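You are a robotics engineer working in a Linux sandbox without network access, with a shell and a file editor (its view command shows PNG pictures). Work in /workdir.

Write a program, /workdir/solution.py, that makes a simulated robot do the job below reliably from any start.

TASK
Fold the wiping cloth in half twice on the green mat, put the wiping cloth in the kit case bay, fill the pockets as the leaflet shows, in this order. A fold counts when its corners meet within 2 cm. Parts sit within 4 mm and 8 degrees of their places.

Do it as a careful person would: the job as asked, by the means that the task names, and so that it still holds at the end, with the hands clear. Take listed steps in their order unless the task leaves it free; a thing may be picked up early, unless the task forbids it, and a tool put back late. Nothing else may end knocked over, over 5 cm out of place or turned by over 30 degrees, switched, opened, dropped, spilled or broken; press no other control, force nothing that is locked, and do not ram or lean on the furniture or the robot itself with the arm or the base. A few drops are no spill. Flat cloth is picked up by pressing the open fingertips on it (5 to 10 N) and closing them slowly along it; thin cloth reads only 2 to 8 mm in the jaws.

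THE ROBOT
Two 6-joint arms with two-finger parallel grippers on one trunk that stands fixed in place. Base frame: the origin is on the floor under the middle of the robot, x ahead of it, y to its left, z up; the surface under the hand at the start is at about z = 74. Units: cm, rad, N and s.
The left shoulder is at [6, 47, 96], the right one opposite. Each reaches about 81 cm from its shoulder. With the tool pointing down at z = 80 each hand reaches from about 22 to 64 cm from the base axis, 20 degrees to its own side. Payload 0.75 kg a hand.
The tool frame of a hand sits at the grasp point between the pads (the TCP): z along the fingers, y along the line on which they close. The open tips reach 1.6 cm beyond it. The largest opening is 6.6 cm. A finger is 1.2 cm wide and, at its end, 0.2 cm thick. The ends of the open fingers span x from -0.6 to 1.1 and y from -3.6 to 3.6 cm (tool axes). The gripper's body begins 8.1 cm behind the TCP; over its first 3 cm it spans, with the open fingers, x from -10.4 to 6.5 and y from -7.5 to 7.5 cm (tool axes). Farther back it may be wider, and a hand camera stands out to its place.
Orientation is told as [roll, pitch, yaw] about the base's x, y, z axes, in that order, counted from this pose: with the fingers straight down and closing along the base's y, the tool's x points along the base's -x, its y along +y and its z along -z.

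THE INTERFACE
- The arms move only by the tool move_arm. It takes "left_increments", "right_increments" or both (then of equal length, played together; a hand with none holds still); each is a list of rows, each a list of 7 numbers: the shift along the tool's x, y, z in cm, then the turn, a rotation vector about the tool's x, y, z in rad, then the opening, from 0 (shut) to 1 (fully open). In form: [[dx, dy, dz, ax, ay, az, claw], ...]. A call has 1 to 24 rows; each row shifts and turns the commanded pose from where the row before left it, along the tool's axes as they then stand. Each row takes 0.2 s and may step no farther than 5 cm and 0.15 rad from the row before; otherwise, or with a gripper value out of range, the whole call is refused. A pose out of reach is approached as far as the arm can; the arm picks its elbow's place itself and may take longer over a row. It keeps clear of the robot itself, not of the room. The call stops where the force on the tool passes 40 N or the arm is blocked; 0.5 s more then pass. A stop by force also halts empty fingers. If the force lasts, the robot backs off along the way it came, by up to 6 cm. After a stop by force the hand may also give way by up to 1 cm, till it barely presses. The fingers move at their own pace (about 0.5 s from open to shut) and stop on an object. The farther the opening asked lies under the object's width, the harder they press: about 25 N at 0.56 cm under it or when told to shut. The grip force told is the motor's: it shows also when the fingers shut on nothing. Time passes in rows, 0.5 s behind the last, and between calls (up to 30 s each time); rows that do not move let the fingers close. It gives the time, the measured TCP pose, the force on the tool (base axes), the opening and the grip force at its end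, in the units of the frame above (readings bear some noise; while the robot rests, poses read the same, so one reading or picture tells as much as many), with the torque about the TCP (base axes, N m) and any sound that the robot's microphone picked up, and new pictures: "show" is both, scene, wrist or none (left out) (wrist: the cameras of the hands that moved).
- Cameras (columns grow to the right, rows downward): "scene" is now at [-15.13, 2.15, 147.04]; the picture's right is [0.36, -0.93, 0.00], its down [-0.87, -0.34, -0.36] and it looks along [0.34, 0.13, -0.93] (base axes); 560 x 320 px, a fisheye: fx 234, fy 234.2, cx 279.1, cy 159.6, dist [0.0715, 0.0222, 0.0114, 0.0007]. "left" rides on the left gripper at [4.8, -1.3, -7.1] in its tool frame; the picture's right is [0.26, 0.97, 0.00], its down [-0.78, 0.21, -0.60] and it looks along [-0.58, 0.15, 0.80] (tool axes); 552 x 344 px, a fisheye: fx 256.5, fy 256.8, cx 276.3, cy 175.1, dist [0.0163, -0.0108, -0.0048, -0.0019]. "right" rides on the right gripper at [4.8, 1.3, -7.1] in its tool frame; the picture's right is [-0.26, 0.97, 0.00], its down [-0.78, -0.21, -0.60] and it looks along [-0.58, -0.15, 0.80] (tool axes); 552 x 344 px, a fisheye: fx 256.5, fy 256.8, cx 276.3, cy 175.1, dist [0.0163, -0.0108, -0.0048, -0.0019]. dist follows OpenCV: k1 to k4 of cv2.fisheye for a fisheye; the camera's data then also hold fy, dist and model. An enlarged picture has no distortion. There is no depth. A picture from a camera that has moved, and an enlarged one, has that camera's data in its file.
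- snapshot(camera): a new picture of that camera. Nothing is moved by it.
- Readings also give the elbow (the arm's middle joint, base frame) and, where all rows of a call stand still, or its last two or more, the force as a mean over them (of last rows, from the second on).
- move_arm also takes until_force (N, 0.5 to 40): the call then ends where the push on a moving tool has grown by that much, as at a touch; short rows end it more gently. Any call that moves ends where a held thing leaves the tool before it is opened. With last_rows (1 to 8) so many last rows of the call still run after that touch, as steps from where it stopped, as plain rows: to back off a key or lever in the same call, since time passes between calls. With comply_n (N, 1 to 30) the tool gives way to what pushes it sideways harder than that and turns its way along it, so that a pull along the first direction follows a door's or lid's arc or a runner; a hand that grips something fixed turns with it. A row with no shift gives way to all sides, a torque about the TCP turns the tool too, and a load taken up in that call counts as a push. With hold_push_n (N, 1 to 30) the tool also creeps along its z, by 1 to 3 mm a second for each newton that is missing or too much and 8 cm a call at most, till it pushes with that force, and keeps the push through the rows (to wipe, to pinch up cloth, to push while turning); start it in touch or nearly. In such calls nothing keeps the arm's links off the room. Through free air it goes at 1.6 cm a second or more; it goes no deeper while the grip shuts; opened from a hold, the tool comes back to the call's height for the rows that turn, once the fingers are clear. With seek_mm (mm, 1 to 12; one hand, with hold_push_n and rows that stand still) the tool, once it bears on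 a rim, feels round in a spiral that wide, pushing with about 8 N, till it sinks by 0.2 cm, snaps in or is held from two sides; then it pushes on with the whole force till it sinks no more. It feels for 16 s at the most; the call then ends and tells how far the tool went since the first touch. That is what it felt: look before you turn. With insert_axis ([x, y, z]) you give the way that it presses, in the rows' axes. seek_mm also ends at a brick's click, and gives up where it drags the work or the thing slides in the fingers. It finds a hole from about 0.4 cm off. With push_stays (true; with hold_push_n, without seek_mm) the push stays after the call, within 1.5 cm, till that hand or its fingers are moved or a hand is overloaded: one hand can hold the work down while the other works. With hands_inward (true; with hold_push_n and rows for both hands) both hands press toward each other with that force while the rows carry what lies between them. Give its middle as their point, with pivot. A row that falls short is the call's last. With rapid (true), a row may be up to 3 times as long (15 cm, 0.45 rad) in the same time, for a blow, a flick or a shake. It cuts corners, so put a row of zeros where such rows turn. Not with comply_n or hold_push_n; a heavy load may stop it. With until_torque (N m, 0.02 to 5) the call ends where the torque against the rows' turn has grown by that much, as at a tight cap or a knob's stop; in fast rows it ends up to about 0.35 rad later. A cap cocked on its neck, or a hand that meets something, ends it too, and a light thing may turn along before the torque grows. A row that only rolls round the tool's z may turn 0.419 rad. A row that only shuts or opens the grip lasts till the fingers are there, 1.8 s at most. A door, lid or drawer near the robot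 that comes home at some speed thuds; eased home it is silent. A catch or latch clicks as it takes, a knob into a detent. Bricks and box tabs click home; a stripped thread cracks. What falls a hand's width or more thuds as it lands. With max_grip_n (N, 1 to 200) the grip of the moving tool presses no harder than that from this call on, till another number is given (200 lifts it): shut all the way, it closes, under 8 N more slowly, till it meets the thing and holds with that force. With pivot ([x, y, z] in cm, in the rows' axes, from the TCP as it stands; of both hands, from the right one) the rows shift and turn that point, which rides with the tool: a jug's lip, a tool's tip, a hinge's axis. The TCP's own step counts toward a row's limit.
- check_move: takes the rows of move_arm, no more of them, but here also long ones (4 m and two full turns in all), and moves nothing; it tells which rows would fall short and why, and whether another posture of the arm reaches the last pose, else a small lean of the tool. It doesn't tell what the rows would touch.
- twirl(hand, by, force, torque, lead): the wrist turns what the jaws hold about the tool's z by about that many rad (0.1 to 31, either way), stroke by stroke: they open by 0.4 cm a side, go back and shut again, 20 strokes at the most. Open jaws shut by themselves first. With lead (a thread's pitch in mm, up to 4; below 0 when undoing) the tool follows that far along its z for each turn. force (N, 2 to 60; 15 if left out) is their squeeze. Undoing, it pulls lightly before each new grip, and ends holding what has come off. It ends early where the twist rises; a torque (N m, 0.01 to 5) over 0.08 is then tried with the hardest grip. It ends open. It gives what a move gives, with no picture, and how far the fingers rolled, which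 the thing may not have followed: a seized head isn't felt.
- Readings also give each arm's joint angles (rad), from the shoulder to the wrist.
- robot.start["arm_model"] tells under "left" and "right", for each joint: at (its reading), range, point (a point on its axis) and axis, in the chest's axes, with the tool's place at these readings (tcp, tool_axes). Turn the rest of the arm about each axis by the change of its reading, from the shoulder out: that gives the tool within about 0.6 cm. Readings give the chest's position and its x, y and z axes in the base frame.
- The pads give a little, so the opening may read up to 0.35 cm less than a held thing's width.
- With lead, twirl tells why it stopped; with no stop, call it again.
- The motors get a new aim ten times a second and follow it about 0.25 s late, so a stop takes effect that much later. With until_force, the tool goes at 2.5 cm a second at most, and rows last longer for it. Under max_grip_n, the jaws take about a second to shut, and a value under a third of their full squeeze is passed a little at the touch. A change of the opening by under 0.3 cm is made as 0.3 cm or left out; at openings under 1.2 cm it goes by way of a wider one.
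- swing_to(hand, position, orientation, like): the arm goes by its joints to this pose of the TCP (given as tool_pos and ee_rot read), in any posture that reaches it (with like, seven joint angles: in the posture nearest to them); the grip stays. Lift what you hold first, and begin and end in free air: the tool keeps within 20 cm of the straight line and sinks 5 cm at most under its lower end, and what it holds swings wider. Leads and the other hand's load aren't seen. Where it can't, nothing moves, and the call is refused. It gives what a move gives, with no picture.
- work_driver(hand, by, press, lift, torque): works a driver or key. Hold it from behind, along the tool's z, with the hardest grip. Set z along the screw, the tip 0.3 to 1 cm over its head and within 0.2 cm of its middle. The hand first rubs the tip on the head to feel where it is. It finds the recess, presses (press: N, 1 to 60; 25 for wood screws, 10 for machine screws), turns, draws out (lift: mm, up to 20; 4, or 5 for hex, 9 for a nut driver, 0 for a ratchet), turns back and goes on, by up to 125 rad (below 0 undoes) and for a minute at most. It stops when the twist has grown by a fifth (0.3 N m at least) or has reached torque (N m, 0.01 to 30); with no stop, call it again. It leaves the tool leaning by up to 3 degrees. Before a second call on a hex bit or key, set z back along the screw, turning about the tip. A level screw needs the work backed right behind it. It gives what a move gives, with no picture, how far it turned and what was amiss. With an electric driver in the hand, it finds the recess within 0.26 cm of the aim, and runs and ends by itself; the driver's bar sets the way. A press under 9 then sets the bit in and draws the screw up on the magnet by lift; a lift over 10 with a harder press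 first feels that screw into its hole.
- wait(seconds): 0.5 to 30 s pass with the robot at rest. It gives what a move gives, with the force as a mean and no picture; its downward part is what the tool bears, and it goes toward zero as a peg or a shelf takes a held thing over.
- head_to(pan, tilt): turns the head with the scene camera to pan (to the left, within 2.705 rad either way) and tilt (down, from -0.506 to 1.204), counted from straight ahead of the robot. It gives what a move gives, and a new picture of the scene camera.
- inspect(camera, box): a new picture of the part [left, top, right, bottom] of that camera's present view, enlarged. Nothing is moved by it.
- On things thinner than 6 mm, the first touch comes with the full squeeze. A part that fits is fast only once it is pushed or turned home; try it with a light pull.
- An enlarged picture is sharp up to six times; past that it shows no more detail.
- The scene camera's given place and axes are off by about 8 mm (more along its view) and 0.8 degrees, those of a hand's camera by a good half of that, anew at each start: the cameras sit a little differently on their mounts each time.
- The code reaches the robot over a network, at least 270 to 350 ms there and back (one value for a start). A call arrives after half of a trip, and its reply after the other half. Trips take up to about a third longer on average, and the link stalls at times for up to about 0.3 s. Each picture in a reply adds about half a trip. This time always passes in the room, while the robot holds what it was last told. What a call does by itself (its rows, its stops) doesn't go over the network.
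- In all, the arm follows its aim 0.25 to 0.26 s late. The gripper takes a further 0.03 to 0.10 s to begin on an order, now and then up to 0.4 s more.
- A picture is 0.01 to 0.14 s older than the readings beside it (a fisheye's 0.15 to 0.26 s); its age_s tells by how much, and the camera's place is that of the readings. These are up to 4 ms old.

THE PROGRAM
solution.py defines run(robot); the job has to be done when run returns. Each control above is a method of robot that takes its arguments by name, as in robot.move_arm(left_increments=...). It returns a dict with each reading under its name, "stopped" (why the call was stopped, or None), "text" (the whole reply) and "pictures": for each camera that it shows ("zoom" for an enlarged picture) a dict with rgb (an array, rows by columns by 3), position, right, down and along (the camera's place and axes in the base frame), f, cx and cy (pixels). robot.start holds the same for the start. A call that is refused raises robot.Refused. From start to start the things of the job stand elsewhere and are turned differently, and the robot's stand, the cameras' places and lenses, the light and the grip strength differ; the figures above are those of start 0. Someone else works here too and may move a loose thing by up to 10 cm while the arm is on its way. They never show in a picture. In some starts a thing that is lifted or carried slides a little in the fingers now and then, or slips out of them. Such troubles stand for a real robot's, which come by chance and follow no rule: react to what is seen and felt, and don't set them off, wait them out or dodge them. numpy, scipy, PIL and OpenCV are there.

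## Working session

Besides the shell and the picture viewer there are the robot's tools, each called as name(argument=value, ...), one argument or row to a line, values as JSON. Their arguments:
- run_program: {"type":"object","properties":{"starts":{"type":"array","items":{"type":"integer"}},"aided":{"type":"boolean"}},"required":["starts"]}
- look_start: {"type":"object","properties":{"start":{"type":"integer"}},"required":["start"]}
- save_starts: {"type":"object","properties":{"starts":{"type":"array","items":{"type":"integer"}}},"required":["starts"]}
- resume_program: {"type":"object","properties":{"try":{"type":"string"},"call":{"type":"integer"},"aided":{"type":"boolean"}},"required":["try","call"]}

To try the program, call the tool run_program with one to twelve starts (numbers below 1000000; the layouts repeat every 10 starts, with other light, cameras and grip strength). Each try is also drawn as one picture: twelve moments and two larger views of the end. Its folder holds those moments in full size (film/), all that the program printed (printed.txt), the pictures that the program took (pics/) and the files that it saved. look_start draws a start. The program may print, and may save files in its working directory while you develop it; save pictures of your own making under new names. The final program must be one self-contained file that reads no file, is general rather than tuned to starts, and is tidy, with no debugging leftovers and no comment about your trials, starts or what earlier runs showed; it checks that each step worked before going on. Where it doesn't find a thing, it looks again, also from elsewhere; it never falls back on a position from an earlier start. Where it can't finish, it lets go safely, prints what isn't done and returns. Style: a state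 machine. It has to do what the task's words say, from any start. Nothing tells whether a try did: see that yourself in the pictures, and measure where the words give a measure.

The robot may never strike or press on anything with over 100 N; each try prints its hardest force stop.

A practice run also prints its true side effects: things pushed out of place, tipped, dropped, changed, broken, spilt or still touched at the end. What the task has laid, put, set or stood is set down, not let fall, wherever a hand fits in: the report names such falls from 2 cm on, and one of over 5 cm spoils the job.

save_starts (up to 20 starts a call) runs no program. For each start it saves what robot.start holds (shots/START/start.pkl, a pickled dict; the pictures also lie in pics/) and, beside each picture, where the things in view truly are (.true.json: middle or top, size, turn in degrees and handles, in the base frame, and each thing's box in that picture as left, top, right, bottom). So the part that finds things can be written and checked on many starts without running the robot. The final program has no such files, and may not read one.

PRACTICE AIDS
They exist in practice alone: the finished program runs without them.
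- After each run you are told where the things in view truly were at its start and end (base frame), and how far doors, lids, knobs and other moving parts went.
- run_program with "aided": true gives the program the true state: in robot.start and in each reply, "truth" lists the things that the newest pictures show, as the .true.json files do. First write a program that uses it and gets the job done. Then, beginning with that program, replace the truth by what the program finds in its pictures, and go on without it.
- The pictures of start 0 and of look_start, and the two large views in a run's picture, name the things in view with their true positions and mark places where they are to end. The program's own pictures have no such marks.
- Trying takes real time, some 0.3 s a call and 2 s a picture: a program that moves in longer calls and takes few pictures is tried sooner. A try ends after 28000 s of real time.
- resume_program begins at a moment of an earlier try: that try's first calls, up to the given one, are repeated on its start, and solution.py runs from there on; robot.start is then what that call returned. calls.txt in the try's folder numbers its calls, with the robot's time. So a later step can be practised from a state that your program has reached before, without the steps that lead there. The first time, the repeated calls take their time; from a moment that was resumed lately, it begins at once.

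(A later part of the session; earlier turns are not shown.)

```bash
cd /workdir && ls && ls src dev && cat src/10_geom.py src/20_arm.py
```

```text
__pycache__
dev
pics
runs
shots
solution.py
src
start0
view
dev:
a1.py
a2.py
a3.py
a4.py
an6.py
build.sh
cal.pkl
common.py
dry.py
e1.py
e10.py
e11.py
e12.py
e13.py
e14.py
e2.py
e3.py
e4.py
e5.py
e6.py
e7.py
e8.py
e9.py
kin.py
mont.py
off.py
overview.py
prim.py
prim2.py
prim3.py
s.sh
spy.py
sum.sh
t_cal.py
vis0.py
xlib.py

src:
10_geom.py
20_arm.py
30_mat.py
import copy
from collections import namedtuple

import cv2
import numpy as np
from scipy import ndimage
from scipy.optimize import least_squares
from scipy.spatial.transform import Rotation

# Lengths are in cm and angles in rad. The work frame is the base frame with the table top at TABLE.
TABLE = 74.0
MAT_SIDE = 44.0
UP = np.array([0.0, 0.0, 1.0])
TOOL_DOWN = np.diag([-1.0, 1.0, -1.0])
FULL_GAP = 6.6
TIP = 1.6


class Trouble(Exception):
    """A step cannot be done."""


# ---------------------------------------------------------------- geometry

Pose = namedtuple("Pose", "p R")


def turn(vector):
    return Rotation.from_rotvec(vector).as_matrix()


def turn_of(matrix):
    return Rotation.from_matrix(matrix).as_rotvec()


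def ry(angle):
    c, s = np.cos(angle), np.sin(angle)
    return np.array([[c, 0, s], [0, 1, 0], [-s, 0, c]])


def rz(angle):
    c, s = np.cos(angle), np.sin(angle)
    return np.array([[c, -s, 0], [s, c, 0], [0, 0, 1]])


def norm(vector):
    return np.linalg.norm(vector, axis=-1)


def unit(vector):
    return np.asarray(vector, float) / (norm(vector)[..., None] + 1e-12)


def at(point, z):
    """The point at another height."""
    return np.array([point[0], point[1], z], float)


def heading(vector):
    return np.arctan2(vector[1], vector[0])


def toward(angle):
    return np.array([np.cos(angle), np.sin(angle), 0.0])


def wrap(angle, period=2 * np.pi):
    return (angle + period / 2) % period - period / 2


class View:
    """A picture with its camera, fisheye or pinhole."""

    def __init__(self, picture):
        self.rgb = np.asarray(picture["rgb"], np.float32)
        u, _, v = np.linalg.svd(np.array([picture["right"], picture["down"], picture["along"]], float).T)
        self.told = self.pose = Pose(np.array(picture["position"], float), u @ v)
        self.focal = np.array([picture["f"], picture.get("fy", picture["f"])], float)
        self.centre = np.array([picture["cx"], picture["cy"]], float)
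        self.dist = picture.get("dist")

    def placed(self, pose):
        other = copy.copy(self)
        other.pose = pose
        return other

    def stretch(self, angle):
        square, k = angle * angle, self.dist
        return 1 + square * (k[0] + square * (k[1] + square * (k[2] + square * k[3])))

    def project(self, points):
        d = (np.asarray(points, float) - self.pose.p) @ self.pose.R
        if self.dist is None:
            return self.centre + self.focal * d[..., :2] / np.maximum(d[..., 2:], 1e-3)
        radius = np.hypot(d[..., 0], d[..., 1]) + 1e-12
        angle = np.minimum(np.arctan2(radius, d[..., 2]), 1.45)
        return self.centre + self.focal * d[..., :2] * (angle * self.stretch(angle) / radius)[..., None]

    def ray(self, pixels):
        m = (np.asarray(pixels, float) - self.centre) / self.focal
        if self.dist is None:
            d = np.concatenate([m, np.ones_like(m[..., :1])], -1)
        else:
            angle = bent = norm(m) + 1e-12
            for _ in range(12):
                angle = bent / self.stretch(np.minimum(angle, 1.45))
            d = np.concatenate([m * (np.sin(angle) / bent)[..., None], np.cos(angle)[..., None]], -1)
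        return unit(d) @ self.pose.R.T

    def hit(self, pixels, z):
        """Where the rays of these pixels meet the level z."""
        d = self.ray(pixels)
        return self.pose.p + d * (z - self.pose.p[2]) / np.minimum(d[..., 2:], -1e-3)


def sample(image, pixels, outside=0.0):
    return ndimage.map_coordinates(image, [pixels[..., 1], pixels[..., 0]], order=1, cval=outside)


# ---------------------------------------------------------------- arms

class Arm:
    """Kinematics of one arm, and the error between its readings and its true pose."""

    UPPER, FORE, HAND = np.array([6.0, 0.0, 30.0]), 30.0, 19.97
    # Spread of the error: camera shift and turn on its mount, then the six joints' offsets.
    SPREAD = np.array([0.5] * 3 + [0.008] * 3 + [0.02] * 3 + [0.04] * 3)

    def __init__(self, name, start):
        self.name = name
        self.side = 1 if name == "left" else -1
        self.shoulder = np.array([6.0, 47.0 * self.side, 96.0])
        self.error = np.zeros(12)
        self.rise = 0.0
        self.update(start)
        self.aim = self.read.R
        self.opening = FULL_GAP if self.gap > FULL_GAP - 0.3 else self.gap
        self.whole = View(start["pictures"][name])
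        camera = self.whole.told
        self.mount = Pose(self.read.R.T @ (camera.p - self.read.p), self.read.R.T @ camera.R)

    def update(self, reply):
        value = lambda key: np.array(reply[f"{self.name}_{key}"], float)
        self.read = Pose(value("tool_pos"), Rotation.from_euler("xyz", value("ee_rot")).as_matrix() @ TOOL_DOWN)
        self.gap, self.squeeze = float(value("finger_gap")), float(value("grip_force"))
        self.force, self.torque = value("force"), value("torque")
        self.angles = value("joint angles")

    def forward(self, q):
        upper = rz(q[0]) @ ry(q[1])
        fore = upper @ ry(q[2])
        tool = fore @ rz(q[3]) @ ry(q[4]) @ rz(q[5])
        return Pose(self.shoulder + upper @ self.UPPER + fore[:, 2] * self.FORE + tool[:, 2] * self.HAND, tool)

    def inverse(self, pose):
        wrist = pose.p - pose.R[:, 2] * self.HAND - self.shoulder
        upper, offset = norm(self.UPPER), np.arctan2(self.UPPER[0], self.UPPER[2])
        bend = np.arccos(np.clip((wrist @ wrist - upper ** 2 - self.FORE ** 2) / (2 * upper * self.FORE), -1, 1))
        lean = np.arctan2(norm(wrist[:2]), wrist[2]) - np.arctan2(self.FORE * np.sin(bend),
                                                                  upper + self.FORE * np.cos(bend))
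        m = (rz(heading(wrist)) @ ry(lean + bend)).T @ pose.R
        return np.array([heading(wrist), lean - offset, bend + offset, np.arctan2(m[1, 2], m[0, 2]),
                         np.arccos(np.clip(m[2, 2], -1, 1)), np.arctan2(m[2, 1], -m[2, 0])])

    def true_of(self, read):
        pose = self.forward(self.inverse(read) + self.error[6:])
        return Pose(pose.p + UP * self.rise, pose.R)

    def reading_of(self, pose):
        """The reading that the arm gives when it truly is at this pose."""
        read = pose
        for _ in range(3):
            true, model = self.true_of(read), self.forward(self.inverse(read))
            read = Pose(pose.p - true.p + model.p, pose.R @ true.R.T @ model.R)
        return read

    @property
    def pose(self):
        return self.true_of(self.read)

    def tool_in(self, view):
        """The true pose of the tool when its camera took this view."""
        R = view.told.R @ self.mount.R.T
        return self.true_of(Pose(view.told.p - R @ self.mount.p, R))

    def camera_at(self, tool):
        return Pose(tool.p + tool.R @ (self.mount.p + self.error[:3]), tool.R @ turn(self.error[3:6]) @ self.mount.R)

    def bearing(self, point):
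        return heading(point - self.shoulder)

    def lean_for(self, point, reach=58.5):
        """The least outward lean of the tool with which the point is in easy reach."""
        lean = np.arange(0, 1.3, 0.01)
        span = np.hypot(norm((point - self.shoulder)[:2]) - self.HAND * np.sin(lean),
                        point[2] + self.HAND * np.cos(lean) - self.shoulder[2])
        return lean[np.argmin(np.maximum(span, reach))]

    def upright(self, point, yaw, lean=None):
        """The pose at this point with the tool turned by yaw and pointing down as nearly as it can."""
        point = np.asarray(point, float)
        lean = self.lean_for(point) if lean is None else lean
        return Pose(point, turn(np.cross(toward(self.bearing(point)), UP) * lean) @ rz(yaw) @ TOOL_DOWN)


class Rig:
    """The robot: moves in the work frame and corrected pictures."""

    def __init__(self, robot):
        self.robot = robot
        self.left, self.right = self.arms = [Arm(name, robot.start) for name in ("left", "right")]
        self.scene_error = np.zeros(6)
        self.scene = View(robot.start["pictures"]["scene"])
        self.stopped = None

    def call(self, name, **arguments):
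        reply = getattr(self.robot, name)(**arguments)
        if "left_tool_pos" in reply:
            for arm in self.arms:
                arm.update(reply)
        return reply

    def play(self, rows, **options):
        """Runs rows that are given in the base frame as (shift, turn, opening). True if all of them ran."""
        count = max(len(each) for each in rows.values())
        for first in range(0, count, 24):
            increments, aims = {}, {}
            for arm, each in rows.items():
                each = each + [(np.zeros(3), np.zeros(3), each[-1][2])] * (count - len(each))
                R, out = arm.aim, []
                for shift, spin, opening in each[first:first + 24]:
                    out.append([float(v) for v in (*(R.T @ shift), *(R.T @ spin), opening / FULL_GAP)])
                    R = turn(spin) @ R
                increments[arm.name + "_increments"], aims[arm] = out, (R, opening)
            reply = self.call("move_arm", **increments, **options)
            short = "out of reach" in reply["text"]
            self.stopped = reply["stopped"] or ("out of reach" if short else None)
            for arm, (R, opening) in aims.items():
                arm.aim, arm.opening = arm.read.R if self.stopped else R, opening
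            if self.stopped:
                return False
        return True

    def move(self, paths, step=4.0, still=0, opening=None, **options):
        """Takes each arm through its poses, in step, starting from where it is measured to be."""
        rows = {arm: [] for arm in paths}
        last = {arm: arm.read for arm in paths}
        gaps = {arm: arm.opening if opening is None else opening for arm in paths}
        for index in range(max(len(path) for path in paths.values())):
            legs = {}
            for arm, path in paths.items():
                goal = arm.reading_of(path[min(index, len(path) - 1)])
                legs[arm], last[arm] = (goal.p - last[arm].p, turn_of(goal.R @ last[arm].R.T)), goal
            count = int(max(max(norm(shift) / step, norm(spin) / 0.14) for shift, spin in legs.values())) + 1
            for arm, (shift, spin) in legs.items():
                rows[arm] += [(shift / count, spin / count, gaps[arm])] * count
        for arm in paths:
            rows[arm] += [(np.zeros(3), np.zeros(3), gaps[arm])] * still
        return self.play(rows, **options)

    def settle(self, goals, tolerance=0.15, tries=3):
        """Corrects the arms until they rest at their goals."""
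        for _ in range(tries):
            off = {arm: [goal] for arm, goal in goals.items()
                   if norm(goal.p - arm.pose.p) > tolerance
                   or norm(turn_of(goal.R @ arm.pose.R.T)) > tolerance / 15}
            if not off or not self.move(off, still=2):
                break

    def grip(self, arms, openings, **options):
        """Steps the fingers through these openings while the arms stand still."""
        return self.play({arm: [(np.zeros(3), np.zeros(3), gap) for gap in openings] for arm in arms}, **options)

    def corrected(self, view, arm=None):
        if arm:
            return view.placed(arm.camera_at(arm.tool_in(view)))
        p, R = view.told
        return view.placed(Pose(p + R @ self.scene_error[:3], R @ turn(self.scene_error[3:])))

    def snapshot(self, arm=None):
        name = arm.name if arm else "scene"
        return self.corrected(View(self.call("snapshot", camera=name)["pictures"][name]), arm)

    def aim_head(self, pan, tilt):
        self.scene = View(self.call("head_to", pan=pan, tilt=tilt)["pictures"]["scene"])

    def zoom(self, points, arm=None):
        """An enlarged picture of these points, from the scene camera or from an arm's."""
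        whole = arm.whole.placed(arm.camera_at(arm.pose)) if arm else self.corrected(self.scene)
        pixels = whole.project(points)
        size = np.array(whole.rgb.shape[1::-1]) - 1
        low = np.clip(pixels.min(0), 0, size - 40)
        high = np.clip(pixels.max(0), low + 40, size)
        reply = self.call("inspect", camera=arm.name if arm else "scene", box=[int(v) for v in (*low, *high)])
        return self.corrected(View(reply["pictures"]["zoom"]), arm)
```

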